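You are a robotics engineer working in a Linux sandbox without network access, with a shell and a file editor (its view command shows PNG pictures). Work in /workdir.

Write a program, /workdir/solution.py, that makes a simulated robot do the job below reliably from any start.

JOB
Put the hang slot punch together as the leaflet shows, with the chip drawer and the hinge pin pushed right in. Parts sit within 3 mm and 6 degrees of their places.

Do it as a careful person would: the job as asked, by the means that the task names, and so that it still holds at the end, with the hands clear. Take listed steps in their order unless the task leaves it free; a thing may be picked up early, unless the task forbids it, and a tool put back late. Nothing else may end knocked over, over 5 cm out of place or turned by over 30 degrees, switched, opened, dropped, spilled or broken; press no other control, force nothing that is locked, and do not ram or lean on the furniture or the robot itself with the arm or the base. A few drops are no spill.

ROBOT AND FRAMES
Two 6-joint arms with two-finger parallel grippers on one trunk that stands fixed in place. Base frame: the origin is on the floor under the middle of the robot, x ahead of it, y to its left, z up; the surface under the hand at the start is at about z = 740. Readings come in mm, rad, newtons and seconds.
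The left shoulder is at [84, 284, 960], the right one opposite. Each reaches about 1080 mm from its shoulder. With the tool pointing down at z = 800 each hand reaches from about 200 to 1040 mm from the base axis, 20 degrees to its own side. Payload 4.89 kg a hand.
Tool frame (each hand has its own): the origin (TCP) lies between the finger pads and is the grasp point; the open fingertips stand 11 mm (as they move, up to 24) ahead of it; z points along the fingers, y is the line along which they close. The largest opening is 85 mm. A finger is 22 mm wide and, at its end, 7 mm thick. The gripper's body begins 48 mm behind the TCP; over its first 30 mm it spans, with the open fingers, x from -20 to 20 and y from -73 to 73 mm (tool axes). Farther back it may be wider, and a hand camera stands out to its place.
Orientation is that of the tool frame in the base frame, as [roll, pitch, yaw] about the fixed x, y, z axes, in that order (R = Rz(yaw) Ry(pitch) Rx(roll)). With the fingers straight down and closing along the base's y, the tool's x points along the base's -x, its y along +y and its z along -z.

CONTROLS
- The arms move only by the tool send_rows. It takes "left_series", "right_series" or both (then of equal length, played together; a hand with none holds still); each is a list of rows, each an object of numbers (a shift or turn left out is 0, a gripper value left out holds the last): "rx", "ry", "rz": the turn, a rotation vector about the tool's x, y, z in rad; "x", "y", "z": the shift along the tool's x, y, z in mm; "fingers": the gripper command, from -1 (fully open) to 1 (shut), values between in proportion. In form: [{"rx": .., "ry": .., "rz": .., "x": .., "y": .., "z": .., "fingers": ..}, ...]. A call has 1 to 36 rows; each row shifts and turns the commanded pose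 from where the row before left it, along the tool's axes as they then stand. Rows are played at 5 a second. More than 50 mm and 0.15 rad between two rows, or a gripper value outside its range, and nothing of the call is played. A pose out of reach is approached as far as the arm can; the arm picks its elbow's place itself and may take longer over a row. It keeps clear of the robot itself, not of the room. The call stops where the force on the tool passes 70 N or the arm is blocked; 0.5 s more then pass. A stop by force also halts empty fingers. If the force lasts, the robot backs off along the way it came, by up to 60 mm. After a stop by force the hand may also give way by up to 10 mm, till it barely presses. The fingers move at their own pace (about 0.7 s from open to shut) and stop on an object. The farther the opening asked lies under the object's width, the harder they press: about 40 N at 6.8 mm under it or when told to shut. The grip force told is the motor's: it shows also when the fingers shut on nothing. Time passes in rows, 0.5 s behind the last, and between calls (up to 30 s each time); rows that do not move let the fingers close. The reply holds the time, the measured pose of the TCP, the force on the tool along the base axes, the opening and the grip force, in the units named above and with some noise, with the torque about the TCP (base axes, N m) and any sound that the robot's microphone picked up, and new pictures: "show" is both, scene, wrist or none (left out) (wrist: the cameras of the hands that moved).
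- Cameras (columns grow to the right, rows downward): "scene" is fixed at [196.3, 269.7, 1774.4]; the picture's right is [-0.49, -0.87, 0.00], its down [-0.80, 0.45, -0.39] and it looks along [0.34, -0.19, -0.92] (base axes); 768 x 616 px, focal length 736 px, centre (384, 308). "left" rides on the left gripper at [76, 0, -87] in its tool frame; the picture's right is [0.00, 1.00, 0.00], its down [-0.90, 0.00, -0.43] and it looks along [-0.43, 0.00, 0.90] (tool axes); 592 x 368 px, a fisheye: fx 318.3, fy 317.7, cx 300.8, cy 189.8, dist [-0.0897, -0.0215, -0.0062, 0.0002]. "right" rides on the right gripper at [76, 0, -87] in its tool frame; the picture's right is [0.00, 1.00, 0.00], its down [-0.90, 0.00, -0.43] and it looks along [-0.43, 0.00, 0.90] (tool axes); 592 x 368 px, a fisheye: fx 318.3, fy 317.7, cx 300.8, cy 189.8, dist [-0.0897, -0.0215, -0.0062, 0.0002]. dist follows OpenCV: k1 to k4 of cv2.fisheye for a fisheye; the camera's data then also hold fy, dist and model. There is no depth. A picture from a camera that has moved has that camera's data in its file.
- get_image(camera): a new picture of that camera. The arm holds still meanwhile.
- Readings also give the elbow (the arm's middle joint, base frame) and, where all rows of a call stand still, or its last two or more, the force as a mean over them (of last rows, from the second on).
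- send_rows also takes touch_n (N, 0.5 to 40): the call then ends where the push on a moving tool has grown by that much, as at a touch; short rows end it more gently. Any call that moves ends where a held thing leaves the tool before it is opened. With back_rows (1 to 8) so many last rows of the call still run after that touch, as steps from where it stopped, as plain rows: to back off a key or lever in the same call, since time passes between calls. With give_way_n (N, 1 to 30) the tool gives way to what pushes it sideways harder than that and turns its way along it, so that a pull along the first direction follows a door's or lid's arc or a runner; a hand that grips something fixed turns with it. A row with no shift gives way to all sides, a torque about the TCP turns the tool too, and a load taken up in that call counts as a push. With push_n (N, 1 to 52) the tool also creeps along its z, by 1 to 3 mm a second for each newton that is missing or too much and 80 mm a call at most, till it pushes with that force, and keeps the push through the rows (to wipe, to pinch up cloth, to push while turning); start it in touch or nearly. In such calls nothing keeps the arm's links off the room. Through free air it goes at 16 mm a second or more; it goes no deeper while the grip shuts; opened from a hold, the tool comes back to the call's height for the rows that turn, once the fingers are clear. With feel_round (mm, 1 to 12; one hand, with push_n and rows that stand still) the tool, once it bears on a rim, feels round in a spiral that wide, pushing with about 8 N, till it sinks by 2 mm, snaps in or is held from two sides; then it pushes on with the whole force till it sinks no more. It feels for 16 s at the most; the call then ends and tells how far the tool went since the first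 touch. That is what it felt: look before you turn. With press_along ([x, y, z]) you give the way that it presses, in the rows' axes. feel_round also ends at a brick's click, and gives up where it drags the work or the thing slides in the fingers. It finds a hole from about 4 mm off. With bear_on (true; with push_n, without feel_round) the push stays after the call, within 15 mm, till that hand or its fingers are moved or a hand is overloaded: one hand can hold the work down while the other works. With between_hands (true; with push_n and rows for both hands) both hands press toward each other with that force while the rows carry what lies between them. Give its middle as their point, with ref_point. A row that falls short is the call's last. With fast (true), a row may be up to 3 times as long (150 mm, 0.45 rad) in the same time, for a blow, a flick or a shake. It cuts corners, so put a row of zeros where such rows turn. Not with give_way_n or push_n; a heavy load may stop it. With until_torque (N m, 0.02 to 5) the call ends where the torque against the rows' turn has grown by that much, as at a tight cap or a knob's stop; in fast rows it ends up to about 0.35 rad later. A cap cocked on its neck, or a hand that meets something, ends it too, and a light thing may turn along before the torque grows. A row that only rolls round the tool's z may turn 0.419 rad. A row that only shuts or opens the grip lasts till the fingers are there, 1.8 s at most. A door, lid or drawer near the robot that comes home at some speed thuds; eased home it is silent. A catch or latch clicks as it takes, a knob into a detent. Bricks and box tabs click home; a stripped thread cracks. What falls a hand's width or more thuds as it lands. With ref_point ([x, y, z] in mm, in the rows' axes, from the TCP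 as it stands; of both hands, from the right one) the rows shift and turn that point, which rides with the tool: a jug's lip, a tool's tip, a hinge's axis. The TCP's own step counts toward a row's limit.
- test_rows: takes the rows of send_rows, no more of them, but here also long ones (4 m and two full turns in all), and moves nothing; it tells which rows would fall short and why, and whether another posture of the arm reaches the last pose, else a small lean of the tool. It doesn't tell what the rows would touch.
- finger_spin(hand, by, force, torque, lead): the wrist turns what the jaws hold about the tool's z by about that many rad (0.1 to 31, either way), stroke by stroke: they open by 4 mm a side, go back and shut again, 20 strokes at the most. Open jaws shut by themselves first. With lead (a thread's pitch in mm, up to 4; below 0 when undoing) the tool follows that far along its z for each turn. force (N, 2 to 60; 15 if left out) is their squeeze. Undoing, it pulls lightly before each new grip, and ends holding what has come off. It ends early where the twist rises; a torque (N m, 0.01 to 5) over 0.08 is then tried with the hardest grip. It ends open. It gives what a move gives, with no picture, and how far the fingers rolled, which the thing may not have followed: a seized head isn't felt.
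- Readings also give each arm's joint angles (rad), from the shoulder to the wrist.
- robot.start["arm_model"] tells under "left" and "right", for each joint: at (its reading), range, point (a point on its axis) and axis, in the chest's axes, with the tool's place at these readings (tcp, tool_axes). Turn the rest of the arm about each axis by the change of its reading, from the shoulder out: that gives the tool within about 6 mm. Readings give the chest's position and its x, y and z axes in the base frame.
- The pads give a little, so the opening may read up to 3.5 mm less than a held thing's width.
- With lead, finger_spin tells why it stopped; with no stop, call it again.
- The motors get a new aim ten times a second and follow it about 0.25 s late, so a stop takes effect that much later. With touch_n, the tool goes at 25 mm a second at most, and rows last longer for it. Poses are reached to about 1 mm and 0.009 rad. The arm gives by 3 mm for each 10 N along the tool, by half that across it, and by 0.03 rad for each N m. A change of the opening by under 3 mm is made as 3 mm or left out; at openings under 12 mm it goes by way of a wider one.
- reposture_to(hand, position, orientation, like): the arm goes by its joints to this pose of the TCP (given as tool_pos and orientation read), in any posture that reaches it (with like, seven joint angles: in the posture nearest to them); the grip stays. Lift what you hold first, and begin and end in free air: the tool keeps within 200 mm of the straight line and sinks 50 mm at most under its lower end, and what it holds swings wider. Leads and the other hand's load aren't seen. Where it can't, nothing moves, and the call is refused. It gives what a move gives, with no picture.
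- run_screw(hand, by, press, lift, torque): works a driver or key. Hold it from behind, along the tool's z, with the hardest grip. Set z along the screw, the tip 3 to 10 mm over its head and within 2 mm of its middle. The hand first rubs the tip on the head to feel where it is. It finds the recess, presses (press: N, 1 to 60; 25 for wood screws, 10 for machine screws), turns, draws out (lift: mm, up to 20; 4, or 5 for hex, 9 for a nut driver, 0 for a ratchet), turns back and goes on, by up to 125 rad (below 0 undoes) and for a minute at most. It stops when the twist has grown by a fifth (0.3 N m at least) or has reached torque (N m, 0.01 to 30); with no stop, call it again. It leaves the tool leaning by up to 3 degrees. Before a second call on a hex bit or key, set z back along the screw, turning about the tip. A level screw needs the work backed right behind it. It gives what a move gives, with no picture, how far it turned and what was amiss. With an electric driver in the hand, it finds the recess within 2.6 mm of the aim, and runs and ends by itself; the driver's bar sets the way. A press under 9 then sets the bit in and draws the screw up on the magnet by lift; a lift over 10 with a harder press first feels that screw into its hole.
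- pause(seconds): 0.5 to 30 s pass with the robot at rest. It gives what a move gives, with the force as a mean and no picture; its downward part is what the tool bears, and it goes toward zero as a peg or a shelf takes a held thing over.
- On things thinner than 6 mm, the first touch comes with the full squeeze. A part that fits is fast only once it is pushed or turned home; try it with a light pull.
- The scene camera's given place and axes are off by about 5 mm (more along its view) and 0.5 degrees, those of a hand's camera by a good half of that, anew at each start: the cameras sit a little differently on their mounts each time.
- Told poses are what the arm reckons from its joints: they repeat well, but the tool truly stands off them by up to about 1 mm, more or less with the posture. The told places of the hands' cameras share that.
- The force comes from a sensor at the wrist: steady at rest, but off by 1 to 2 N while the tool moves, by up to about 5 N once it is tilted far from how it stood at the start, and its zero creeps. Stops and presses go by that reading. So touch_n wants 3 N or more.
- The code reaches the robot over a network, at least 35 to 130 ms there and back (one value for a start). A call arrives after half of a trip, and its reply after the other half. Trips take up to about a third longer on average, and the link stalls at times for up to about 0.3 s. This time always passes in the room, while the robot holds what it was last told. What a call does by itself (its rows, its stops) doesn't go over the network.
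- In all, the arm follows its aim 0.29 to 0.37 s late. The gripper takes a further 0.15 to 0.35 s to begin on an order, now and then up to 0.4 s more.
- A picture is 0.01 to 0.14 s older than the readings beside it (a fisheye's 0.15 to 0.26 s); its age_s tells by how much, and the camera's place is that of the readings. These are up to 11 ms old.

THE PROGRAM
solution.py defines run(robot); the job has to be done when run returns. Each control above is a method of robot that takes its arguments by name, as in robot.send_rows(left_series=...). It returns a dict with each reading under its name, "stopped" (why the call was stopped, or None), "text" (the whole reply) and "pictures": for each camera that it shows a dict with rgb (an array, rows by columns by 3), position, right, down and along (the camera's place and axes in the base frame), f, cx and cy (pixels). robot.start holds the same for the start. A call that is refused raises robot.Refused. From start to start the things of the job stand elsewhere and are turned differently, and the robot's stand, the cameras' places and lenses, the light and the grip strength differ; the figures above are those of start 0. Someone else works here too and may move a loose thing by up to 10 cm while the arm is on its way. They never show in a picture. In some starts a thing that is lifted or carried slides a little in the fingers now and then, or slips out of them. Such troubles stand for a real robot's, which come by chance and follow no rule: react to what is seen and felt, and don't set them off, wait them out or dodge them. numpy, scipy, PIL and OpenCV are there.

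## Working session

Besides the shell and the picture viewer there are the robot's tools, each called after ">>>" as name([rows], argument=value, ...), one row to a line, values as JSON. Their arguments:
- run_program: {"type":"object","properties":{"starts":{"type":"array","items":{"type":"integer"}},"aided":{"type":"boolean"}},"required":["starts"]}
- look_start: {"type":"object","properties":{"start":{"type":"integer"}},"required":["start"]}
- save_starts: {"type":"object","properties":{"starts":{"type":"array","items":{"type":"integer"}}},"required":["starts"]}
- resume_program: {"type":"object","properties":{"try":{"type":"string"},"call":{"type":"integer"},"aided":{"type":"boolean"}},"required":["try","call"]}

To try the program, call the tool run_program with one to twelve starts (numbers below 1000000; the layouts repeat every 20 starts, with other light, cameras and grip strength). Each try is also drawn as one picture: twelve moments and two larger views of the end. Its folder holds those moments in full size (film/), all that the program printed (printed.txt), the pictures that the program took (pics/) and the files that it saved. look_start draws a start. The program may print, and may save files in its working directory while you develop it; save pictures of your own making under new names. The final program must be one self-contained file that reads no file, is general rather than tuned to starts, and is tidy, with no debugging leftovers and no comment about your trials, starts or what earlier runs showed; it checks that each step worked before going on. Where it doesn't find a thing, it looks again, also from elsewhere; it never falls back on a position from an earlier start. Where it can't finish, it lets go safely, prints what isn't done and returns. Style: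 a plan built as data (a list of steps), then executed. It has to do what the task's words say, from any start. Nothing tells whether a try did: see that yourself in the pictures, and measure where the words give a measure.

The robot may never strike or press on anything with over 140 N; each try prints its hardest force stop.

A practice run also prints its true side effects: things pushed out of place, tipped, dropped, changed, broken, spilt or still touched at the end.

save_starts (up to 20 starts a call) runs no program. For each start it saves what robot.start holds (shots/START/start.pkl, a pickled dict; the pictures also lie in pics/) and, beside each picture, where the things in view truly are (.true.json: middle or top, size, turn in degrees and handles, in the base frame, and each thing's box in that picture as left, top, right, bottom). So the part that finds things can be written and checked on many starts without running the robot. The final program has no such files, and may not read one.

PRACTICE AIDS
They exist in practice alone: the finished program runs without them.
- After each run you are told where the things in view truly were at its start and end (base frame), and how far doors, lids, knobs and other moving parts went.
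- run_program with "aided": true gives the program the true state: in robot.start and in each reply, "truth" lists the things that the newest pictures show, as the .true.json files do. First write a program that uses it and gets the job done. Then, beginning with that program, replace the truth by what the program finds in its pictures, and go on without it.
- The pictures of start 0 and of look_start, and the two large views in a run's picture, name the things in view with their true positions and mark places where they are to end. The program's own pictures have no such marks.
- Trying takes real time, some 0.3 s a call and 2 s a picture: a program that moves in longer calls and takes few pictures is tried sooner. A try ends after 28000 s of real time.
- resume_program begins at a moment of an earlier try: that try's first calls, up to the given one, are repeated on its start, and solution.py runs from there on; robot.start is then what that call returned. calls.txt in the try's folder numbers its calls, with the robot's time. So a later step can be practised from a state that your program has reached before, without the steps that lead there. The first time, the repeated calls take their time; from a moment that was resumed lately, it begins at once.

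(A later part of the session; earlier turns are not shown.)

```bash
cd /workdir; cat src/p6_bench.py src/p9_plan.py src/p1_geometry.py
```

```text
# --------------------------------------------------------------------------------- the bench

TABLE_HEIGHT = 740.0
TRAVEL_HEIGHT = 84.0    # above the mat: clear of the finished punch
GOOD_FIT = 0.4


class Bench:
    """The two arms, what is known of the things on the table, and the ways to move and look among them."""

    def __init__(self, robot, parts):
        self.robot, self.readings = robot, dict(robot.start)
        self.left, self.right = self.arms = [Arm(robot, self.readings, name) for name in ('left', 'right')]
        self.body, self.parts = Part(BODY), parts
        self.mat = Frame(None, shape=mat_shape())
        self.rests = Frame(LEVEL, parent=self.mat, shape=mat_shape(rim=False))
        self.room = Frame(LEVEL, parent=self.mat, shape=room_shape())
        self.floor, self.body_known = TABLE_HEIGHT + MAT_THICKNESS, False

    def known(self, but=None):
        return [t for t in (self.body, self.mat, *self.parts) if t.T is not None and t is not but]

    def upstanding(self, but=None):
        return [self.rests if thing is self.mat else thing for thing in self.known(but)]

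    def loose(self, but=None):
        return [part for part in self.parts if part.T is not None and not part.fitted and part is not but]

    def other(self, arm):
        return self.right if arm is self.left else self.left

    def nearer(self, spot):
        return self.left if spot[1] > self.body.centre[1] else self.right

    def clearance(self, tool, opening, things):
        skin = apply(tool, gripper_shape(round(opening)).skin)
        return min(thing.distances(skin).min() for thing in things)

    def way(self, arm, target, load=None):
        """Up, and across above everything on the mat and away from the leaflet, till over the target.

        A load is carried high enough to clear them even if it tips in the fingers."""
        points = gripper_shape(0 if load is None else round(arm.opening)).skin
        if load is not None:
            tipped = (load.parent.T @ turn(Y, tip) @ load.T for tip in (-18, 0, 18))
            points = np.vstack([points, *(apply(T, load.shape.corners) for T in tipped)])
        hang = max(-(points @ T[2, :3]).min() for T in [arm.aim, *glide(arm.aim, target, 100)])
        height = self.floor + TRAVEL_HEIGHT + hang
        start, end = (shift(max(0, height - T[2, 3]) * Z) @ T for T in (arm.aim, target))
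        if start[2, 3] > end[2, 3] + 100:
            end = shift((start[2, 3] - end[2, 3]) * Z) @ end
        if angle(start[:3, 0], end[:3, 0]) < 30:
            return start, end
        return start, *(shift(min(0, self.mat.T[0, 3] + 60 - T[0, 3]) * X) @ T for T in (start, end)), end

    def travel(self, arm, target, load=None, opening=None):
        way = self.way(arm, target, load)
        if load is None:
            arm.go(*way, target, pace=45, opening=opening)
        else:
            arm.go(*way, pace=28)
            arm.go(target, pace=5, touch_n=10)

    def gets_to(self, arm, opening, target, further):
        """Whether the hand can travel to the target and go on from there, once the other arm is parked."""
        self.park(self.other(arm))
        stops, other = (*self.way(arm, target), target, further), self.other(arm).gripper
        return all(self.clearance(T, opening, [self.room]) > -2 and self.clearance(T, opening, [other]) > 35
                   for A, B in zip(stops, stops[1:]) for T in glide(A, B, 60)) and arm.allows(*stops)

    def park(self, arm):
        spot = (430, self.mat.T[1, 3] + arm.side * 350, self.floor + 300)
        if norm(arm.aim[:3, 3] - spot) > 5:
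            self.travel(arm, shift(spot) @ DOWN)

    def free_spot(self, arm, part):
        """The most open place on the arm's end of the mat."""
        spots = lattice(apply(self.mat.T, (0, arm.side * 250, 0)), (100, 80), 10).reshape(-1, 3)
        room = np.min([thing.distances(spots + 3 * Z) for thing in self.known(but=part)], 0)
        return spots[np.minimum(room, (MAT_HALF - abs(apply(inv(self.mat.T), spots)[:, :2])).min(1)).argmax()]

    def picture(self, arm, shake=ARM_SLACK):
        view = View(self.robot.get_image(camera=arm.name)['pictures'][arm.name], arm.mount,
                    [a.gripper for a in self.arms])
        view.shake.slack = shake
        return view

    def face(self, arm, target, yaw, lean, distance, past=(), unlike=()):
        """Points the hand camera at the target, from as near the asked pose as is free.

        If it can, it sees `past` these things, and from another side than the views in `unlike`."""
        ways = []
        for more, share, veer in itertools.product((0, 30, 60, 100, 150), (1, 0.6, 0), (0, 20, -20, 45, -45, 90, -90)):
            R = turn(Z, yaw + veer) @ DOWN @ turn(Y, lean * share)
            tool = placed(R, apply(CAMERA_IN_TOOL, (distance + more) * Z), target)
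            eye = (tool @ CAMERA_IN_TOOL)[:3, 3]
            hidden = any(thing.hides([target], eye, -7)[0] for thing in past)
            alike = any(angle(eye - target, view.world[:3, 3] - target) < 18 for view in unlike)
            ways.append((more + 150 * (1 - share) + 1.5 * abs(veer) + 200 * hidden + 150 * alike, tool))
        for _, tool in sorted(ways, key=lambda way: way[0]):
            if (self.clearance(tool, WIDEST, [self.room, self.body]) > 15 and arm.reaches(tool, self.room)
                    and self.clearance(tool, WIDEST, [self.other(arm).gripper]) > 35):
                if apart(tool, arm.aim, 100) < 8:
                    return
                if arm.allows(*self.way(arm, tool), tool):
                    return self.travel(arm, tool, opening=WIDEST)
        raise Trouble(f'the {arm.name} camera cannot get a view')

    def look(self, arm, *where, **how):
        self.face(arm, *where, **how)
        return self.picture(arm)

    def level_body(self, T):
        self.body.put(placed(turn(Z, heading(T)), (0, 0, 0), (*T[:2, 3], self.floor)), BODY_SLACK)

    def track_body(self, views):
        """Follows the body, which stands loose, in new views."""
        self.level_body(self.body.T)
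        if refit(self.body, self.body, (14, 14, 0, 0, 0, 0.14), views, self.known()) < GOOD_FIT:
            self.level_body(self.body.prior)
            self.body_known = False
            raise Trouble('the body is not where it was')

    def calibrate(self, arm):
        """Finds how the hand camera sits on its mount, from four views of the body."""
        body, views, guess = self.body, [], self.body.T
        for yaw, lean in ((0, 0), (0, 28), (-85 * arm.side, -18), (60 * arm.side, 5)):
            self.face(arm, apply(guess, body.shape.centre), yaw, lean, 190)
            view = self.picture(arm, shake=None)
            body.put(guess, (10, 10, 10, 0.05, 0.05, 0.2))
            refit(body, body, (12, 12, 6, 0, 0, 0.05), [view], self.known())
            view.shake.T, view.shake.slack = inv(view.world) @ guess @ inv(body.T) @ view.world, ARM_SLACK
            views.append(view)
        arm.mount.slack = (2.5, 2.5, 3.5, 0.005, 0.005, 0.005)
        self.level_body(guess)
        fit([body], views, (3,) + FINE, self.known())
        arm.mount.slack = None
        print('mount', arm.name, to_twist(arm.mount.T).round(4), 'body', to_twist(body.T).round(3), body.scores.round(2))  # debug
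        if body.scores.min() < GOOD_FIT:
            arm.mount.T = arm.mount.prior
            raise Trouble(f'the {arm.name} camera does not make out the body')
        self.level_body(body.T)


# ---------------------------------------------------------------------------------- the plan

@dataclass(frozen=True, eq=False)
class Step:
    """One picture of the leaflet. Poses and points are in the body's frame."""
    kind: Kind
    skill: type
    seat: np.ndarray
    start: float                # the part is lined up this far before its seat
    enough: float               # it is safely in once it is this near its seat
    focus: tuple                # where it goes in
    nudges: tuple               # where it is tried, one place after the other
    touch: float = 7.0          # the force (N) that tells that it has caught on its way in
    lead: tuple = (0, 0, 0)     # the point of the part that goes in first, in the part's frame

    @property
    def track(self):
        return [(shift(-gap * self.skill.way) @ self.seat, self.skill.play(gap)) for gap in range(0, self.start, 4)]


def nudges(*shifts, lift=0.0):
    """Twice where it is measured to be, then to either side by each of the shifts."""
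    return tuple(lift * Z + way for way in (0, 0, *(sign * way for way in shifts for sign in (1, -1))))


PLAN = [
    Step(DRAWER, SlideIn, shift((-20.1, 29.4, 1.5)), 80, 58, (-20.1, -48, 10), nudges(1.2 * X, Z, lift=0.8), 10),
    Step(DIE, LowerIn, shift((POST_X, 0, 20)), 41, 4.5, (-5, 0, 45), nudges(X, Y)),
    Step(GUIDE, LowerIn, shift((POST_X, 0, 24)), 37, 3, (-5, 0, 45), nudges(X, Y)),
    Step(SPRING, LowerIn, shift((POST_X, -POST_Y, 34)), 27, 13, (POST_X, -POST_Y, 50), nudges(1.8 * X)[1:], 4.5),
    Step(SPRING, LowerIn, shift((POST_X, POST_Y, 34)), 27, 13, (POST_X, POST_Y, 50), nudges(1.8 * X)[1:], 4.5),
    Step(HEAD, LowerIn, shift((POST_X, 0, 50)), 12, 2.2, (-5, 0, 50), nudges(X, Y)),
    Step(LEVER, RockIn, shift((45, 0, 60)), 24, 1.8, (15, 0, 60), nudges(X, 1.5 * Y), 4, (0, -28, -9.6)),
    Step(PIN, SlideIn, shift((45, -BODY_SIDE, 60)), 88, 50, (45, -48, 60), nudges(1.6 * Z, 1.2 * X), 10, (0, 76, 0)),
]
ATTEMPTS = 7


def persist(name, action, attempts=3):
    """Tries an action till it works; False if it never does."""
    for _ in range(attempts):
        print('==', name)  # debug
        try:
            action()
            return True
        except Trouble as trouble:
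            print(f'{name}: {trouble}')
    return False


def prepare(bench, finder):
    """Finds mat and body, tunes the hand cameras on the body, and looks the loose parts over."""
    finder.place_mat(bench.robot.start['pictures']['scene'])
    finder.find_body()
    for arm in bench.arms:
        bench.park(bench.other(arm))
        bench.calibrate(arm)
    finder.survey(SWEEPS[0])


def clear_hands(bench):
    for arm in bench.arms:
        persist(f'clearing the {arm.name} hand', lambda: bench.park(arm))


def assemble(fittings):
    """Carries out the first step that is open, again and again, till none is or that one has failed too often."""
    while True:
        earlier = list(itertools.takewhile(lambda fitting: fitting.done, fittings))
        if len(earlier) == len(fittings) or fittings[len(earlier)].failures == ATTEMPTS:
            return
        fitting = fittings[len(earlier)]
        print('==', fitting.part.name)  # debug
        try:
            if fitting.drawn_back:
                for under in earlier:
                    if under.part.kind is earlier[-1].part.kind:
                        under.check_again()
                fitting.drawn_back = False
            fitting.attempt()
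        except Trouble as trouble:
            print(f'{fitting.part.name}: {trouble}')
            fitting.failures += 1
            fitting.recover()
            clear_hands(fitting.bench)


def look_over(fittings):
    """Pressing the pin home may ease the drawer out, and the other way round. They are looked at in turn."""
    drawer, pin = fittings[0], fittings[-1]
    for fitting in (drawer, pin, drawer):
        if not (drawer.done and pin.done) or persist(f'last look at the {fitting.part.name}', fitting.check_again, 1):
            return
        assemble(fittings)


def run(robot):
    bench = Bench(robot, [Part(step.kind, step.track) for step in PLAN])
    finder = Finder(bench)
    fittings = [step.skill(bench, finder, step, part) for step, part in zip(PLAN, bench.parts)]
    if persist('looking round', lambda: prepare(bench, finder)):
        assemble(fittings)
        look_over(fittings)
    clear_hands(bench)
    not_done = [fitting.part.name for fitting in fittings if not fitting.done]
    print('Not done: ' + ', '.join(not_done) if not_done else 'The punch is put together.')
"""Assembles the hang slot punch in the leaflet's order.

Every part has an edge model. Colour says roughly where a part lies, and fitting its edges in the
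hand cameras' pictures says exactly where. A held part is measured against the body just before it
goes in, goes in under a force guard, and is looked at again once the fingers have let go.
Lengths are in mm, angles in degrees unless a name says otherwise, poses are 4x4 matrices.
"""
import itertools
import math
from contextlib import suppress
from dataclasses import dataclass, replace
from functools import cached_property, lru_cache

import cv2
import numpy as np
from scipy.spatial import ConvexHull
from scipy.spatial.transform import Rotation

# ---------------------------------------------------------------------------------- geometry

X, Y, Z = np.eye(3)
norm = np.linalg.norm


def cross(a, b):
    return a[..., (1, 2, 0)] * b[..., (2, 0, 1)] - a[..., (2, 0, 1)] * b[..., (1, 2, 0)]


def pose(R=None, p=(0, 0, 0)):
    T = np.eye(4)
    if R is not None:
        T[:3, :3] = R
    T[:3, 3] = p
    return T


def shift(p):
    return pose(None, p)


def turn(axis, degrees):
    return pose(cv2.Rodrigues(np.asarray(axis, float) * math.radians(degrees))[0])


def inv(T):
    return pose(T[:3, :3].T, -T[:3, :3].T @ T[:3, 3])


def apply(T, points):
    return np.asarray(points, float) @ T[:3, :3].T + T[:3, 3]


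def from_twist(v):
    return pose(cv2.Rodrigues(np.array(v[3:], float))[0], v[:3])


def to_twist(T):
    return np.r_[T[:3, 3], Rotation.from_matrix(T[:3, :3]).as_rotvec()]


def apart(A, B, arm):
    """How far two poses are apart, a turn counting as the way it moves a point at `arm`."""
    return norm(to_twist(inv(A) @ B) * (1, 1, 1, arm, arm, arm))


def angle(a, b):
    return math.degrees(math.atan2(norm(cross(a, b)), np.dot(a, b)))


def swing(a, b):
    """The least turn that takes direction a to direction b."""
    axis = cross(a, b)
    if norm(axis) < 1e-9:
        axis = cross(a, np.array([0.36, 0.48, 0.8]))
    return turn(axis / norm(axis), angle(a, b))


def heading(T):
    return math.degrees(math.atan2(T[1, 0], T[0, 0]))


def placed(R, point, at):
    """The pose with the turn of R that brings its own `point` to `at`."""
    return pose(R[:3, :3], np.asarray(at, float) - R[:3, :3] @ np.asarray(point, float))


class Trouble(Exception):
    """A step did not work out; it may be tried again."""
```

```bash
cd /workdir; cat src/p7_search.py
```

```text
# ------------------------------------------------------------------------------ finding parts

CELL = 2.0              # of the maps in which parts stand out from mat and table
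ROUGH_SLACK = (20, 20, 0.7, 0.04, 0.04, 0.3)
WIRE_SPARKLE = 0.03     # bare wire sparkles at least this much
SURE_FIT = 0.5          # a close look that scores this much has found the part
HEAD_START = 0.17       # for a part in the body, which hides much of it
CLOSE_YAWS = ((-50, 50), (-75, 15), (-15, 75))
SWEEPS = (              # wide views of each half of the table: x and y on the mat, the hand's yaw and lean
    ((-90, 30, 0, 15), (0, 60, 90, 15), (0, 230, 90, 15), (0, 400, 90, 15)),
    ((-60, 90, 0, 15), (80, 110, 0, 5), (80, 350, 0, 5), (-70, 370, 0, 15)))


class Search:
    """Looks for one part in given views, among the things that are known."""

    def __init__(self, bench, part, views):
        self.bench, self.part, self.views = bench, part, views
        self.known = bench.known(but=part)
        self.fixed = [bench.room] + [thing for thing in self.known if thing not in bench.loose()]

    @cached_property
    def novelties(self):
        return [view.novelty(self.known) for view in self.views]

    def proposals(self, spot, spread):
        """Poses near the spot: on the mat or the table, or on what stands there."""
        bench, shape, floors = self.bench, self.part.shape, set()
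        for thing in (bench.room, *self.known):
            for corners in (apply(thing.world, solid) for solid in thing.shape.solids):
                if norm(spot[:2] - spot[:2].clip(corners.min(0)[:2], corners.max(0)[:2])) < 0.7 * shape.radius:
                    floors.add(round(corners[:, 2].max()))
        deep_on_mat = (abs(apply(inv(bench.mat.T), spot)[:2]) < MAT_HALF - 0.5 * shape.radius).all()
        floors = [z for z in floors if bench.floor - (3 if deep_on_mat else 9) < z < bench.floor + TRAVEL_HEIGHT]
        guesses = [guess for z in floors for guess in
                   propose(shape, self.part.stances, self.views, self.novelties, np.r_[spot[:2], z], spread)]
        return [replace(guess, score=guess.score * self.plausible(guess.T, 4))
                for guess in sorted(guesses, key=lambda g: -g.score)[:90]]

    def plausible(self, T, tolerance):
        """1 if the part rests on something at pose T; less the more it floats, or sinks into something."""
        shape = self.part.shape
        points = apply(T, np.vstack([shape.points[::3], shape.corners]))
        floats = min(thing.distances(points).min() for thing in (self.bench.room, *self.known))
        sinks = max(max(-thing.distances(points).min(), (shape.cores - thing.distances(apply(T, shape.middles))).max())
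                    for thing in self.fixed)
        return max(0.3, 1 - 0.12 * max(0, floats - tolerance, sinks - tolerance))

    @cached_property
    def sparkles(self):
        return [view.sparkle(self.bench.upstanding(but=self.part)) for view in self.views]

    def rating(self):
        """How well all the views bear out the part where a fit has just left it."""
        part = self.part
        score = (part.score + part.scores.min()) / 2 / part.kind.clarity
        if part.kind.sparkle:
            least = min(cv2.mean(sparkle, cv2.erode(view.silhouette([part]), np.ones((2, 2), np.uint8)))[0]
                        for view, sparkle in zip(self.views, self.sparkles))
            score *= min(1, least / part.kind.sparkle)
        return score

    def fitted(self, guess, slack, scatter=0):
        """The guess after a fit, which leaves the part at that pose. With `scatter`, poses round it are tried too."""
        part, slack = self.part, np.minimum(self.part.kind.slack, slack)
        for view in self.views:
            view.shake.T = view.shake.prior
        part.lay(guess.T, slack)
        if scatter:
            spans = np.minimum(slack, scatter * np.array([*[0.3 * part.shape.radius] * 2, 9, 0.15, 0.15, 0.1]))
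            refit(part, part.parent, spans, self.views, self.known)
        else:
            fit([part], self.views, (7, 5) + FINE if part.shape.radius > 20 else FINE, self.known)
        return Guess(self.rating() * self.plausible(part.world, 2) - 0.03 * guess.unusual, part.world, guess.unusual)

    def best_of(self, guesses, slack, rounds):
        """Fits the guesses, searches round the best few in rounds (how many, how widely), and keeps the very best."""
        guesses = [self.fitted(guess, slack) for guess in guesses]
        for keep, scatter in rounds:
            guesses += [self.fitted(guess, slack, scatter)
                        for guess in best_guesses(guesses, keep) if guess.score > 0.5 * GOOD_FIT]
        return self.fitted(best_guesses(guesses, 1)[0], slack)

    def glint(self, spot, spread):
        """The middle of the patch near the spot that sparkles from all sides."""
        grid, total = lattice(spot, (spread, spread), 1), 1
        for view, sparkle in zip(self.views, self.sparkles):
            total *= view.sample(blur(np.minimum(sparkle, self.part.kind.sparkle), 7), view.project(grid))
        return grid[peaks(total, 1, -1, 1)[0]]

    def near(self, spot, spread, hints=()):
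        """Leaves the part at the pose near the spot that fits best."""
        count = len(self.part.stances)
        guesses = best_guesses(self.proposals(spot, spread), 4 + count) + [Guess(0, T) for T in hints]
        if self.part.kind.tint is None:
            guesses += self.proposals(self.glint(spot, spread), 1)
        best = self.best_of(guesses, np.inf, ((2 + count // 3, 1), (3, 0.35)))
        middle = self.part.centre
        end_for_end = replace(best, T=placed(turn(Z, 180), middle, middle) @ best.T)
        return self.best_of([best, end_for_end], np.inf, ((2, 0.35),))

    def on_track(self, places):
        """Leaves the part where it fits best at these places of its way into the body."""
        part, body, guesses = self.part, self.bench.body, []
        frames = free_frames([body], self.views)
        fresh = [frame.T for frame in frames]
        for T, play in places:
            for frame, was in zip(frames, fresh):
                frame.T = was
            part.put(T, play, body)
            score = fit([part, body], self.views, (5,) + FINE, self.known)
            guesses.append((score - 0.06 * (T is not part.track[0][0]), part.T, [frame.T for frame in frames]))
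        score, T, poses = max(guesses, key=lambda guess: guess[0])
        print('  track', part.name, np.round([g[0] for g in guesses], 2), to_twist(inv(part.track[0][0]) @ T).round(3))  # debug
        for frame, best in zip(frames, poses):
            frame.T = best
        part.put(T, None, body)
        return Guess(score, part.world)


class Survey:
    """Wide views of the table, in which the parts that are not known stand out."""

    def __init__(self, bench, views):
        self.bench, self.views, self.known = bench, views, bench.known()
        self.grid = lattice(apply(bench.mat.T, (0, 0, 0)), (188, 590), CELL)

    @cached_property
    def charts(self):
        beyond = (abs(apply(inv(self.bench.mat.T), self.grid)[..., :2]) - MAT_HALF).max(-1)
        return [Chart(view, self.grid, (beyond < -4, beyond > 7), self.known) for view in self.views]

    def guesses(self, part):
        """Poses that the part may have, the best first. Places where it was looked for in vain count less."""
        found = self.patches(part) if part.kind.tint else self.glints(part)
        for guess in found:
            guess.score *= 0.7 ** sum(norm((apply(guess.T, part.shape.centre) - spot)[:2]) < 12 for spot in part.not_at)
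        return best_guesses(found, 5)

    def glints(self, part):
        """Where something sparkles from every side."""
        total, count = 0, 0
        for view in self.views:
            pixels = view.project(self.grid + part.shape.centre)
            seen = view.inside(pixels, 0.8) & (view.sample(view.covered(self.known), pixels) == 0)
            total += seen * np.log(view.sample(blur(view.sparkle(self.bench.upstanding()), 2), pixels).clip(1e-4))
            count += seen
        sparkle = (count > 0) * np.exp(total / np.maximum(count, 1))
        return [Guess(GOOD_FIT * sparkle[place] / WIRE_SPARKLE, shift(self.grid[place]))
                for place in peaks(sparkle, 8, WIRE_SPARKLE / 2, part.shape.radius)]

    def patches(self, part):
        """Where something of the part's size and tint stands out, with the part fitted to it."""
        kind, radius, grid, found = part.kind, part.shape.radius, self.grid, []
        seen = sum(chart.seen for chart in self.charts)
        share = sum(chart.odd * np.exp(-((chart.tint - kind.tint) ** 2).sum(2) / 0.07 ** 2)
                    * (chart.busy if kind.slight else 1) for chart in self.charts) / np.maximum(seen, 1)
        sigma, spread = (2.2, radius + 2) if kind.slight else (radius / CELL / 2.3, 10 + 0.35 * radius)
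        blobs = blobness(np.float32(share), sigma)
        for place in peaks(blobs, 8 if kind.slight else 4, 0.2 * blobs.max() + 0.002, 2.5 * sigma):
            spot = grid[place]
            views = sorted(self.views, key=lambda view: angle(spot - view.world[:3, 3], view.world[:3, 2]))
            search = Search(self.bench, part, [view for view in views if view.shows(spot)][:2] or views[:1])
            guesses = best_guesses(search.proposals(spot, spread), 5)
            guess = search.best_of(guesses, ROUGH_SLACK, () if kind.slight else ((2, 1),))
            inner = np.vstack([(solid + 2 * solid.mean(0)) / 3 for solid in part.shape.solids])
            i, j = np.round((apply(guess.T, inner) - grid[0, 0])[:, :2] / CELL).astype(int).T
            under = j.clip(0, len(grid) - 1), i.clip(0, len(grid[0]) - 1)
            cover = share[under].sum() / max(1, (seen[under] > 0).sum())
            print('      ', part.name, spot.round(), round(float(blobs[place]), 3), apply(guess.T, part.shape.centre).round(), round(guess.score, 2), 'cover', round(float(cover), 2))  # debug
            found.append(replace(guess, score=guess.score * min(1, 0.5 + 1.5 * cover)))
        part.put(None)
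        return found


class Finder:
    """Takes the cameras round to find things: roughly in wide views, then exactly in close ones."""

    def __init__(self, bench):
        self.bench = bench

    # ---- mat and body

    @staticmethod
    def overview(picture, height):
        """The scene camera's picture laid out on a level grid of 4 mm: the grid, and the logs of its colours."""
        view, grid = View(picture, Frame(LEVEL)), lattice((500, 50, height), (400, 700), 4)
        pixels = view.project(grid)
        return grid, *np.moveaxis(np.log(view.sample(view.soft, pixels).clip(0) + 8), -1, 0) * view.inside(pixels)

    def place_mat(self, picture):
        """Places the mat roughly: it is a cool oblong on the warm table."""
        grid, red, _, blue = self.overview(picture, self.bench.floor)
        usual_warmth = np.percentile((red - blue)[red > 0], (15, 85))
        warmth = np.float32((red > 0) * ((red - blue).clip(*usual_warmth) - usual_warmth.mean()))
        size = np.int32(MAT_HALF / 2) + 1
        inner, outer = (cv2.boxFilter(warmth, -1, tuple(s.tolist()), normalize=False) for s in (size, size + 10))
        contrast = (outer - inner) / ((size + 10).prod() - size.prod()) - inner / size.prod()
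        margin = np.s_[size[1] // 2:-size[1] // 2, size[0] // 2:-size[0] // 2]
        self.bench.mat.T = shift(grid[margin][peaks(contrast[margin], 1, -np.inf, 1)[0]])

    def scene(self):
        """A picture from above, with both arms drawn back."""
        for arm in self.bench.arms:
            self.bench.park(arm)
        return self.bench.robot.get_image(camera='scene')['pictures']['scene']

    def find_body(self):
        """Looks for the body from above, where it is the green thing on the mat, and then more closely."""
        bench, body, inside = self.bench, self.bench.body, [part for part in self.bench.parts if part.fitted]
        grid, red, green, blue = self.overview(self.scene(), bench.floor + 30)
        on_mat = (abs(grid - bench.mat.T[:3, 3])[..., :2] < MAT_HALF).all(-1)
        greenness = np.minimum(*(green - other - np.median((green - other)[on_mat]) for other in (red, blue)))
        spot = grid[peaks(blur(np.float32(on_mat * greenness.clip(0, 0.25) ** 2), 8), 1, -1, 1)[0]] - 30 * Z
        for arm, yaw in ((bench.left, 0), (bench.right, 45), (bench.left, -45)):
            bench.level_body(shift(spot))
            bench.park(bench.other(arm))
            view = bench.look(arm, spot, yaw, 10, 290)
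            guesses = best_guesses(propose(body.shape, body.stances, [view], [view.novelty(())], spot, 80), 6)
            for guess in guesses:
                body.put(guess.T, (20, 20, 8, 0.02, 0.02, 0.3))
                guess.score, guess.T = refit(body, body, (8, 8, 4, 0, 0, 0.12), [view], inside), body.T
            best = max(guesses, key=lambda guess: guess.score)
            bench.level_body(best.T)
            print('body', spot, to_twist(body.T).round(3), [round(g.score, 2) for g in guesses])  # debug
            if best.score > 1.2 * SURE_FIT:
                bench.body_known = True
                return
        raise Trouble('the body is not to be seen')

    def fit_mat(self, views):
        """Fits the mat where it is thought to be, or else round the body, which stands on it."""
        bench, mat = self.bench, self.bench.mat
        was, mat.slack = mat.T, (20, 20, 0.3, 0.001, 0.001, 0.02)
        for mat.prior, span in ((was, 30), (shift(bench.body.T[:3, 3]), 60)):
            refit(mat, mat, (span, span, 0, 0, 0, 0.01), views, bench.known())
            print('mat', to_twist(mat.T).round(3), mat.scores.round(2), round(mat.score, 2))  # debug
            if mat.score > 0.75 * GOOD_FIT:
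                return
        mat.T = was
        raise Trouble('the mat is not to be made out')

    # ---- loose parts

    def survey(self, sweep):
        """Looks over the whole table and finds the loose parts anew; gives the views."""
        bench, views = self.bench, []
        for arm in bench.arms[::-1]:
            bench.park(bench.other(arm))
            views += [bench.look(arm, apply(bench.mat.T, (x, arm.side * y, 0)), -arm.side * yaw, lean, 310)
                      for x, y, yaw, lean in sweep]
        self.fit_mat(views)
        self.assign([part for part in bench.parts if not part.fitted], views)
        return views

    def assign(self, parts, views):
        """Gives each part the place that suits it best, the large parts first and the clearest first."""
        for part in parts:
            part.put(None)
        for kinds in ((DRAWER, DIE, GUIDE, HEAD, LEVER), (PIN,), (SPRING,)):
            survey, group = Survey(self.bench, views), [part for part in parts if part.kind in kinds]
            guesses = {kind: survey.guesses(part) for kind, part in {part.kind: part for part in group}.items()}
            pairs = [(guess, part) for part in group for guess in guesses[part.kind]]
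            for guess, part in sorted(pairs, key=lambda pair: -pair[0].score):
                print('   ', part.name, apply(guess.T, part.shape.centre).round(), round(guess.score, 2), 'taken' if self.taken(part, guess.T) else '') if guess.score > 0.3 else 0  # debug
                if part.T is None and guess.score > 0.75 * GOOD_FIT and not self.taken(part, guess.T):
                    part.lay(guess.T)

    def taken(self, part, T):
        """Whether another loose part lies where this one would at pose T."""
        return any(other.distances(apply(T, part.shape.middles)).min() < 3 for other in self.bench.loose(but=part)
                   if part.kind.slight or not other.kind.slight)

    def likely(self, part, views):
        """Where the part seems to be in wide views: scores and spots, the best first."""
        part.put(None)
        guesses = Survey(self.bench, views).guesses(part)
        print('   likely', [(apply(g.T, part.shape.centre).round().tolist(), round(float(g.score), 2)) for g in guesses])  # debug
        return [(guess.score, apply(guess.T, part.shape.centre)) for guess in guesses
                if guess.score > 0.5 * GOOD_FIT and not self.taken(part, guess.T)]

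    def spots(self, part):
        """Where to look for the part: where it was, round about there, and then wherever it seems to be."""
        bench = self.bench
        if part.T is not None:
            part.last_seen = part.centre
            yield part.last_seen
        if part.last_seen is not None:
            spot = np.r_[part.last_seen[:2], bench.floor]
            arm = bench.nearer(spot)
            bench.park(bench.other(arm))
            likely = self.likely(part, [bench.look(arm, spot, yaw, 10, 310) for yaw in (45, -45)])[:3]
            yield from (place for score, place in likely if score > GOOD_FIT)
            if bench.body.distances([spot + 10 * Z])[0] < 50:
                yield apply(bench.body.T @ part.track[0][0], part.shape.centre)
            yield from (place for score, place in likely[:2] if score < GOOD_FIT)
        part.stances = part.kind.stances
        for sweep in SWEEPS[::-1]:
            yield from (place for _, place in self.likely(part, self.survey(sweep))[:3])
            yield from apply(bench.body.T, [(-32, 0, 25), (45, 0, 55), (5, 35, 25), (5, -35, 25)])

    def locate(self, part, arm=None):
        """Finds the part's exact pose; gives the arm that looked and its views."""
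        bench = self.bench
        for count, spot in enumerate(self.spots(part)):
            looker = arm or bench.nearer(spot)
            bench.park(bench.other(looker))
            views = []
            for yaw in CLOSE_YAWS[part.looks % len(CLOSE_YAWS)]:
                views.append(bench.look(looker, spot, yaw, -5, 180, past=[bench.body], unlike=views))
            part.looks += 1
            score = self.best_pose(part, views, spot)
            print('found', part.name, part.centre.round(1), part.world[2, :3].round(3), round(heading(part.world)), part.scores.round(2), round(score, 2))  # debug
            if score > max(GOOD_FIT, SURE_FIT - 0.015 * count) and not self.taken(part, part.world):
                self.check_neighbours(part, views)
                return looker, views
            part.put(None)
            part.not_at.append(spot)
        raise Trouble(f'the {part.name} is not to be seen')

    def best_pose(self, part, views, spot):
        """Leaves the part at the pose near the spot that fits best, and gives its score."""
        body, search = self.bench.body, Search(self.bench, part, views)
        places = [(T, play) for T, play in part.track if norm(apply(body.T @ T, part.shape.centre) - spot) < 45]
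        entered = Guess(-1, LEVEL)
        if places:
            part.put(None)
            self.bench.track_body(views)
            entered = search.on_track(places)
        free = search.near(spot, 22)
        if entered.score + HEAD_START > free.score:
            part.lay(entered.T, (1, 1, 1, 0.01, 0.01, 0.01))
        return max(entered.score + HEAD_START, free.score)

    def check_neighbours(self, part, views):
        """Makes sure of the loose parts that lie where the fingers may want to go."""
        shakes = [view.shake.T for view in views]
        for other in self.bench.loose(but=part):
            was, spot = other.world, other.centre
            if part.distances(apply(was, other.shape.points)).min() < 35 and all(view.shows(spot) for view in views):
                score = Search(self.bench, other, views).near(spot, 12, [was]).score
                print('   neighbour', other.name, spot.round(1), other.centre.round(1), round(score, 2))  # debug
                if score < 0.7 * GOOD_FIT:
                    other.lose(spot)
                elif score < 1.2 * GOOD_FIT or self.taken(other, other.world):
                    other.lay(was)
        for view, shake in zip(views, shakes):
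            view.shake.T = shake
```

```bash
cd /workdir; ls; ls dev; ls runs 2>/dev/null | tail -5; cat dev/build.py dev/exp_spring.py dev/hook.py; cat dev/fake.py | head -150
```

```text
dev
pics
runs
shots
solution.py
src
src_old1
src_old2
src_old3
src_old4
src_old5
src_old6
src_old7
start0
tmp
aided.py
base0.py
bench.py
build.py
bundle.py
calls.py
check.py
collect.py
crop.py
data.py
exp_spring.py
fake.py
fit0.py
geom.py
gridcal.py
hook.py
m1.py
m2.py
m3.py
m4.py
m5.py
m6.py
mont.py
moves.py
names.py
orth.py
probe.py
shapes0.py
show.py
sol.py
sub.py
022_start191
022_start192
022_start193
022_start200
022_start220
import sys, glob, re
src = ''.join(open(f).read() for f in sorted(glob.glob('/workdir/src/p*.py')))
open('/workdir/dev/sol.py', 'w').write(src)
if '--final' in sys.argv:
    out = ''.join(l for l in src.splitlines(True) if not l.rstrip().endswith('# debug'))
else:
    src = ''.join(l.replace('print(', '_dbg(') if l.rstrip().endswith('# debug') else l for l in src.splitlines(True))
    out = src + '\n\n' + ''.join(open(a).read() for a in sys.argv[1:] if a.endswith('.py')) + open('/workdir/dev/hook.py').read()
open('/workdir/solution.py', 'w').write(out)
compile(out, 'solution.py', 'exec')
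def run(robot):
    readings = dict(robot.start)
    arm = Arm(robot, readings, 'left')
    def springs():
        t = robot.get_image(camera='left')['truth']
        return [s for s in t if 'spring' in s['name']]
    arm.go(shift((480, 250, 1000)) @ DOWN)
    s = springs(); print(s)
    c = np.array(min(s, key=lambda s: norm(np.array(s['centre'])[:2] - (480, 330)))['centre'])
    arm.go(shift((c[0], c[1], 746 + 16 + 24.2 + 30)) @ DOWN, opening=0)
    arm.go(shift((c[0], c[1], 746 + 16 + 24.2 + 3)) @ DOWN, pace=5)
    for z in range(0, -12, -2):
        arm.move(shift((c[0], c[1], 746 + 16 + 24.2 + z)) @ DOWN, pace=1)
        print(z, arm.tool[:3, 3], arm.force)
        if arm.force[2] > 20: break
    arm.go(shift((c[0], c[1], 746 + 16 + 24.2 + 30)) @ DOWN, pace=5)
    print(springs())
    R = turn(Y, 50) @ DOWN
    tool = placed(R, (0, 0, fingertip(11.6) - 4.5), c + 4 * Z)
    arm.go(tool @ shift(-40 * Z), opening=32)
    arm.go(tool, pace=5)
    arm.grip(0); print('grip', arm.opening)
    arm.go(shift(30 * Z) @ tool, pace=5)
    low = placed(turn(Y, -30) @ DOWN, (0, 0, fingertip(11.6) - 4.5), c + 6 * Z)
    arm.go(shift(30 * Z) @ low, low, pace=5)
    arm.grip(32)
    arm.go(shift(60 * Z) @ low, pace=5)
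    arm.go(shift((c[0], c[1], 860)) @ DOWN)
    s = springs(); print(s)
    c = np.array(min(s, key=lambda s: norm(np.array(s['centre']) - c))['centre'])
    tool = shift((c[0], c[1], 746 + 2.5 + fingertip(15.6))) @ turn(Z, 90) @ DOWN
    arm.go(shift(40 * Z) @ tool, opening=36)
    arm.go(tool, pace=5)
    robot.get_image(camera='left')
    arm.grip(0); print('grip', arm.opening, readings['left_grip_force'])
    arm.go(shift(40 * Z) @ tool, pace=10); print(arm.opening, springs())
    arm.go(shift(1 * Z) @ tool, pace=5)
    arm.grip(27)
    arm.go(shift(60 * Z) @ tool, pace=10); print(springs())


# ---- development logging (left out of the final build)
import pickle as _pickle, traceback as _traceback, time as _time
np.set_printoptions(suppress=True, linewidth=200)
_LOG = dict(views=[], fits=[], calls=[])
_fit, _run, _view_init = fit, run, View.__init__
_NCALL = [0]
import builtins as _builtins
_DBG = open('debug.txt', 'w')
def _dbg(*a):
    _builtins.print(f'[{_NCALL[0]}]', *a, file=_DBG, flush=True)
def print(*a):
    _builtins.print(*a); _dbg(*a)

def _init(self, picture, mount, grippers=()):
    _view_init(self, picture, mount, grippers)
    self.index = len(_LOG['views'])
    _LOG['views'].append(dict(picture={k: (v if k != 'rgb' else cv2.imencode('.png', v)[1]) for k, v in picture.items()},
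                              mount=mount.T, grippers=[(g.T, g.opening) for g in grippers], truth=_LOG.get('truth'), call=_NCALL[0]))
View.__init__ = _init
_gr = Arm.gripper.fget
def _gripper(self):
    g = _gr(self); g.opening = round(self.opening); return g
Arm.gripper = property(_gripper)

_best_fit = best_fit
_DEPTH = [0]
def best_fit(thing, frame, starts, views, reaches, blockers=()):
    before = [thing.world]
    _DEPTH[0] += 1
    out = _best_fit(thing, frame, starts, views, reaches, blockers)
    _DEPTH[0] -= 1
    _note([thing], before, views, blockers)
    return out

def fit(things, views, reaches=ROUGH, blockers=()):
    before = [t.world for t in things]
    out = _fit(things, views, reaches, blockers)
    if not _DEPTH[0]:
        _note(things, before, views, blockers)
    return out

def _note(things, before, views, blockers):
    _LOG['fits'].append(dict(things=[(getattr(t, 'name', 'mat'), t.world, b, t.score) for t, b in zip(things, before)],
                             views=[(v.index, v.world) for v in views],
                             blockers=[(getattr(t, 'name', 'mat'), t.world) for t in blockers if t not in things]))

class _Proxy:
    def __init__(self, robot):
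        self._r = robot; self.start = robot.start; self.Refused = robot.Refused
    def __getattr__(self, name):
        f = getattr(self._r, name)
        def call(**kw):
            _NCALL[0] += 1
            r = f(**kw)
            if r.get('truth'): _LOG['truth'] = r['truth']
            _LOG.setdefault('cpu', []).append(_time.process_time())
            _LOG['calls'].append((name, {k: v for k, v in kw.items()}, {k: v for k, v in r.items() if k != 'pictures'}))
            for line in r['text'].split('\n'):
                if any(w in line for w in ('sound', 'heard', 'click', 'thud', 'left the')):
                    _dbg('   !!', line[:200])
            return r
        return call

def run(robot):
    t0 = _time.process_time()
    try:
        _run(_Proxy(robot))
    except Exception:
        print(_traceback.format_exc()[-1500:])
    finally:
        print('cpu', round(_time.process_time() - t0), 'pictures', len(_LOG['views']))
        _pickle.dump(_LOG, open('log.pkl', 'wb'))
"""kinematic dry run: beliefs are the truth. usage: fake.py SEED(0 = as laid out) starts..."""
import sys, time, pickle, builtins; sys.path[:0] = ['/workdir/dev', '/workdir/tmp']
import sol
from data import *
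from t17 import true_pose
VERBOSE = '-v' in sys.argv
if not VERBOSE:
    sol.print = lambda *a: builtins.print('   ', *a) if (isinstance(a[0], str) and (':' in a[0] or a[0].startswith(('set down', 'Not')))) or (a[0] == '   grasp cost' and a[1] > 60) else 0
S = {}
class Fake:
    class Refused(Exception): pass
    def __init__(self, n):
        self.start = pickle.load(open(f'/workdir/shots/{n}/start.pkl', 'rb')); self.r = dict(self.start); self.t = 0; self.n = 0; self.pics = 0
        self.arms = {s: Arm(self, self.r, s) for s in ('left', 'right')}; self.worst = {}
    def get_image(self, camera):
        self.pics += 1; S['last'] = self.arms[camera].tool if camera != 'scene' else LEVEL
        return dict(pictures={camera: self.start['pictures'][camera]})
    def bad(self, a, j, T):
        piv = a.chain(j)[0]; w = piv[4]; h = apply(T, gripper_shape(85).skin)
        return norm((w - piv[0])[:2]) < max(145, 150 + 0.22 * (1200 - w[2])) or (w[2] < 1040 and ((h[:, 0] < 150) & (abs(h[:, 1]) < 170)).any())
    def test_rows(self, **kw):
        (key, rows), = kw.items(); s = key[:-7]; a = self.arms[s]; T = a.tool; q = np.array(self.r[s + '_joint angles'])[a.moving]; S['tests'] += 1
        assert 1 <= len(rows) <= 36
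        for row in rows:
            T = T @ from_twist([row.get(k, 0) for k in ('x', 'y', 'z', 'rx', 'ry', 'rz')]); q = a.solve(T, q)
            if q is None or self.bad(a, q, T): return dict(text='would fall short')
        return dict(text='every row is in reach')
    def send_rows(self, touch_n=None, **kw):
        (key, rows), = kw.items(); s = key[:-7]; a = self.arms[s]; T = a.tool; self.n += 1
        q = np.array(self.r[s + '_joint angles']); b = S['bench']; w = self.r[s + '_grip_width']
        pushing = s == 'right' and S.get('press') and w < 1
        for row in rows:
            v = [row.get(k, 0) for k in ('x', 'y', 'z', 'rx', 'ry', 'rz')]
            assert norm(v[:3]) <= 50 and norm(v[3:]) <= 0.15, v
            T = T @ from_twist(v); self.t += max(0.2, norm(v[:3]) / 25 if touch_n else 0)
            j = a.solve(T, q[a.moving])
            assert j is not None and a.within(j, 0), ('reach', s, T, j)
            q[a.moving] = j
            if self.bad(a, j, T): self.worst[S['step'], s, 'SELF'] = (T[:3, 3].round().tolist(), self.n)
            if 'fingers' in row:
                w = 42.5 * (1 - row['fingers']); h = S.get('h')
                if w < 1 and h is not None and h.grasp is not None: w = h.grasp.hold.width - 1
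            if b.body.T is not None:
                held = [p for p in b.parts if p.T is not None and p.parent is not None and p.parent.parent is b.arms[s == 'right'].hand]
                skin = apply(T, gripper_shape(round(w)).skin)
                things = {getattr(t, 'name', 'mat'): t for t in b.known() if t not in held}; things['room'] = b.room; things['other hand'] = b.arms[s != 'right'].gripper
                for name, t in things.items():
                    d = t.distances(skin).min()
                    for p in held:
                        if norm(v[:3]) > 6: d = min(d, t.distances(apply(T @ p.parent.T @ p.T, p.shape.corners)).min() + 1)
                    if d < (12 if norm(v[:3]) > 13 and abs(v[2]) < 0.9 * norm(v[:3]) else -1.2) and not (touch_n in (26, 7) or pushing) and not (w < 1 and t is S['h'].part):
                        k = (S['step'], s, name); self.worst[k] = min(self.worst.get(k, (99,)), (round(float(d), 1), self.n))
                piv = a.chain(j)[0]; d = (b.room.distances(piv[2:]) - LINK_RADII).min()
                if d < -8: k = (S['step'], s, 'links-room'); self.worst[k] = min(self.worst.get(k, (99,)), (round(float(d), 1), self.n))
                o = self.arms['left' if s == 'right' else 'right']; op = o.chain(np.array(self.r[o.name + '_joint angles'])[o.moving])[0]
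                seg = lambda P, t: np.vstack([np.linspace(u, v, 6) for u, v in zip(P[2:], list(P[3:]) + [t[:3, 3] - 120 * t[:3, 2]])])
                d = norm(seg(piv, T)[:, None] - seg(op, o.tool)[None], axis=2).min()
                if d < 125: k = (S['step'], s, 'links-links'); self.worst[k] = min(self.worst.get(k, (999,)), (round(float(d), 1), self.n))
        self.t += 0.6
        self.r[s + '_wrist_force'] = [0, -1.6 * max(0, T[1, 3] - S['h'].pusher(0)[1, 3]) if pushing else 0, 0]
        if '-c' in sys.argv: builtins.print('      call', self.n, s, len(rows), T[:3, 3].round(), np.round(lean_and_yaw(T)[0], 2), round(lean_and_yaw(T)[1]), round(w), touch_n)
        self.r.update({s + '_tool_pos': T[:3, 3].tolist(), s + '_orientation': Rotation.from_matrix(T[:3, :3]).as_euler('xyz').tolist(),
                       s + '_joint angles': q.tolist(), s + '_grip_width': w, 'stopped': None})
        return dict(self.r)
def ok(things, views, *a, **k):
    for t in things: t.score, t.scores = 0.8, np.full(len(views), 0.8)
    return 0.8
sol.fit = ok; sol.refit = lambda t, f, s, views, *a, **k: ok([t], views)
class V:
    def __init__(s, *a): s.shake = Frame(np.eye(4)); s.world = S['last'] @ CAMERA_IN_TOOL
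sol.View = V
_bi = Bench.__init__
def bi(self, *a): _bi(self, *a); S['bench'] = self
Bench.__init__ = bi
Finder.place_mat = lambda s, p: setattr(s.bench.mat, 'T', shift(S['mat']))
def find_body(s):
    b = s.bench
    for a in b.arms: b.park(a)
    b.level_body(shift(S['mat'] + (42, 0, 0))); b.look(b.left, b.body.T[:3, 3], 0, 10, 290); b.body_known = True
Finder.find_body = find_body
Finder.fit_mat = lambda s, v: 0
def assign(s, parts, views):
    for p in parts:
        if p not in S['true']:
            t = next(t for t in S['T'] if t['name'] == p.name); S['T'].remove(t); S['true'][p] = true_pose(t)[0]
        p.lay(S['true'][p])
Finder.assign = assign
def rest(b, p, T):
    """drop the part straight down onto whatever is there"""
    pts = np.vstack([p.shape.points, p.shape.corners])
    T = shift((b.floor + 100 - T[2, 3]) * Z) @ T
    for _ in range(300):
        d = min(t.distances(apply(T, pts)).min() for t in (b.room, *b.known(but=p)))
        if d < 0.1: break
        T = shift(-max(d, 0.1) * Z) @ T
    return T
def best_pose(s, part, views, spot):
    b = s.bench
    if part.T is not None: S['true'][part] = shift(max(0, b.floor - apply(part.world, part.shape.corners)[:, 2].min() if abs(part.centre - S['mat'])[0] < 130 and abs(part.centre - S['mat'])[1] < 350 else 0) * Z) @ part.world
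    if S['rng'] is not None and part not in S['moved']:
        S['moved'].add(part); r = S['rng']
        for _ in range(200):
            st = part.kind.stances[r.integers(len(part.kind.stances))] if S['tumble'] else None
            T0 = S['true'][part]; a = r.uniform(0, 6.28); c = apply(T0, part.shape.centre)
            R = turn(Z, r.uniform(-180, 180)) @ st.pose if st else turn(Z, r.uniform(-20, 20)) @ T0
            if st is None and part.kind in (HEAD, DIE, GUIDE, LEVER, PIN): R = turn(Z, heading(R)) @ part.kind.stances[0].pose
            T = rest(b, part, placed(R, part.shape.centre, c + 65 * np.array([np.cos(a), np.sin(a), 0])))
            if apply(T, part.shape.corners)[:, 2].min() < b.floor + 0.5 and b.room.distances(apply(T, part.shape.corners)).min() > -0.5: break
        S['true'][part] = T
        if VERBOSE: builtins.print('MOVED', part.name, apply(T, part.shape.centre).round(), T[2, :3].round(2))
    part.lay(S['true'][part]); part.scores = np.ones(2)
    return 0.8
def on_track(s, places):
    s.part.put(places[0][0], None, s.bench.body); s.part.scores = np.ones(2); return Guess(0.8, s.part.world)
Search.on_track = on_track
Finder.best_pose = best_pose; Finder.check_neighbours = lambda *a: 0
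def spots(s, part): yield apply(S['true'][part], part.shape.centre) if part.T is None else part.centre
Finder.spots = spots; Finder.taken = lambda *a: False
_lose = Part.lose
def lose(s, near):
    st = min(s.kind.stances, key=lambda st: angle(st.pose[2, :3], s.world[2, :3]) + 1e-3 * st.unusual); T = s.world
    S['true'][s] = rest(S['bench'], s, placed(swing(T[:3, :3] @ st.pose[2, :3], Z) @ T, s.shape.centre, s.centre)); _lose(s, near)
Part.lose = lose
_take = Handling.take
def take(s, *a): S['h'] = s; _take(s, *a)
Handling.take = take
_att = Fitting.attempt
def att(s): S['step'] = s.part.name.split()[-1]; S['h'] = s; _att(s)
Fitting.attempt = att
_ph = SlideIn.press_home
def ph(s): S['h'] = s; S['press'] = 1; _ph(s); S['press'] = 0
SlideIn.press_home = ph
_cg = Handling.choose_grasp
def cg(s, *a):
    t0 = time.process_time(); g = _cg(s, *a); S['cg'] = max(S['cg'], time.process_time() - t0)
    if g is None: builtins.print('    no grasp', s.part.name, a[0].name, a[1].__name__, (s.part.centre - S['mat']).round(), s.part.world[2, :3].round(2), round(heading(s.part.world)))
    return g
Handling.choose_grasp = cg
if __name__ == '__main__':
    args = [int(a) for a in sys.argv[1:] if a[0] != '-']
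    for n in args[1:] or range(20):
        S.update(T=layout(n), mat=mat_of(f'0_{n}'), true={}, moved=set(), step='prepare', h=None, cg=0, tests=0, tumble='-t' in sys.argv,
                 rng=np.random.default_rng(args[0] * 100 + n) if args[0] else None)
        r = Fake(n); t0 = time.process_time(); builtins.print('START', n, flush=True)
        sol.run(r)
        builtins.print(f'  calls {r.n} pics {r.pics} tests {S["tests"]} time {r.t:.0f} cpu {time.process_time() - t0:.0f} grasp {S["cg"]:.1f}', *(f'\n      {k} {v}' for k, v in r.worst.items()), flush=True)
```

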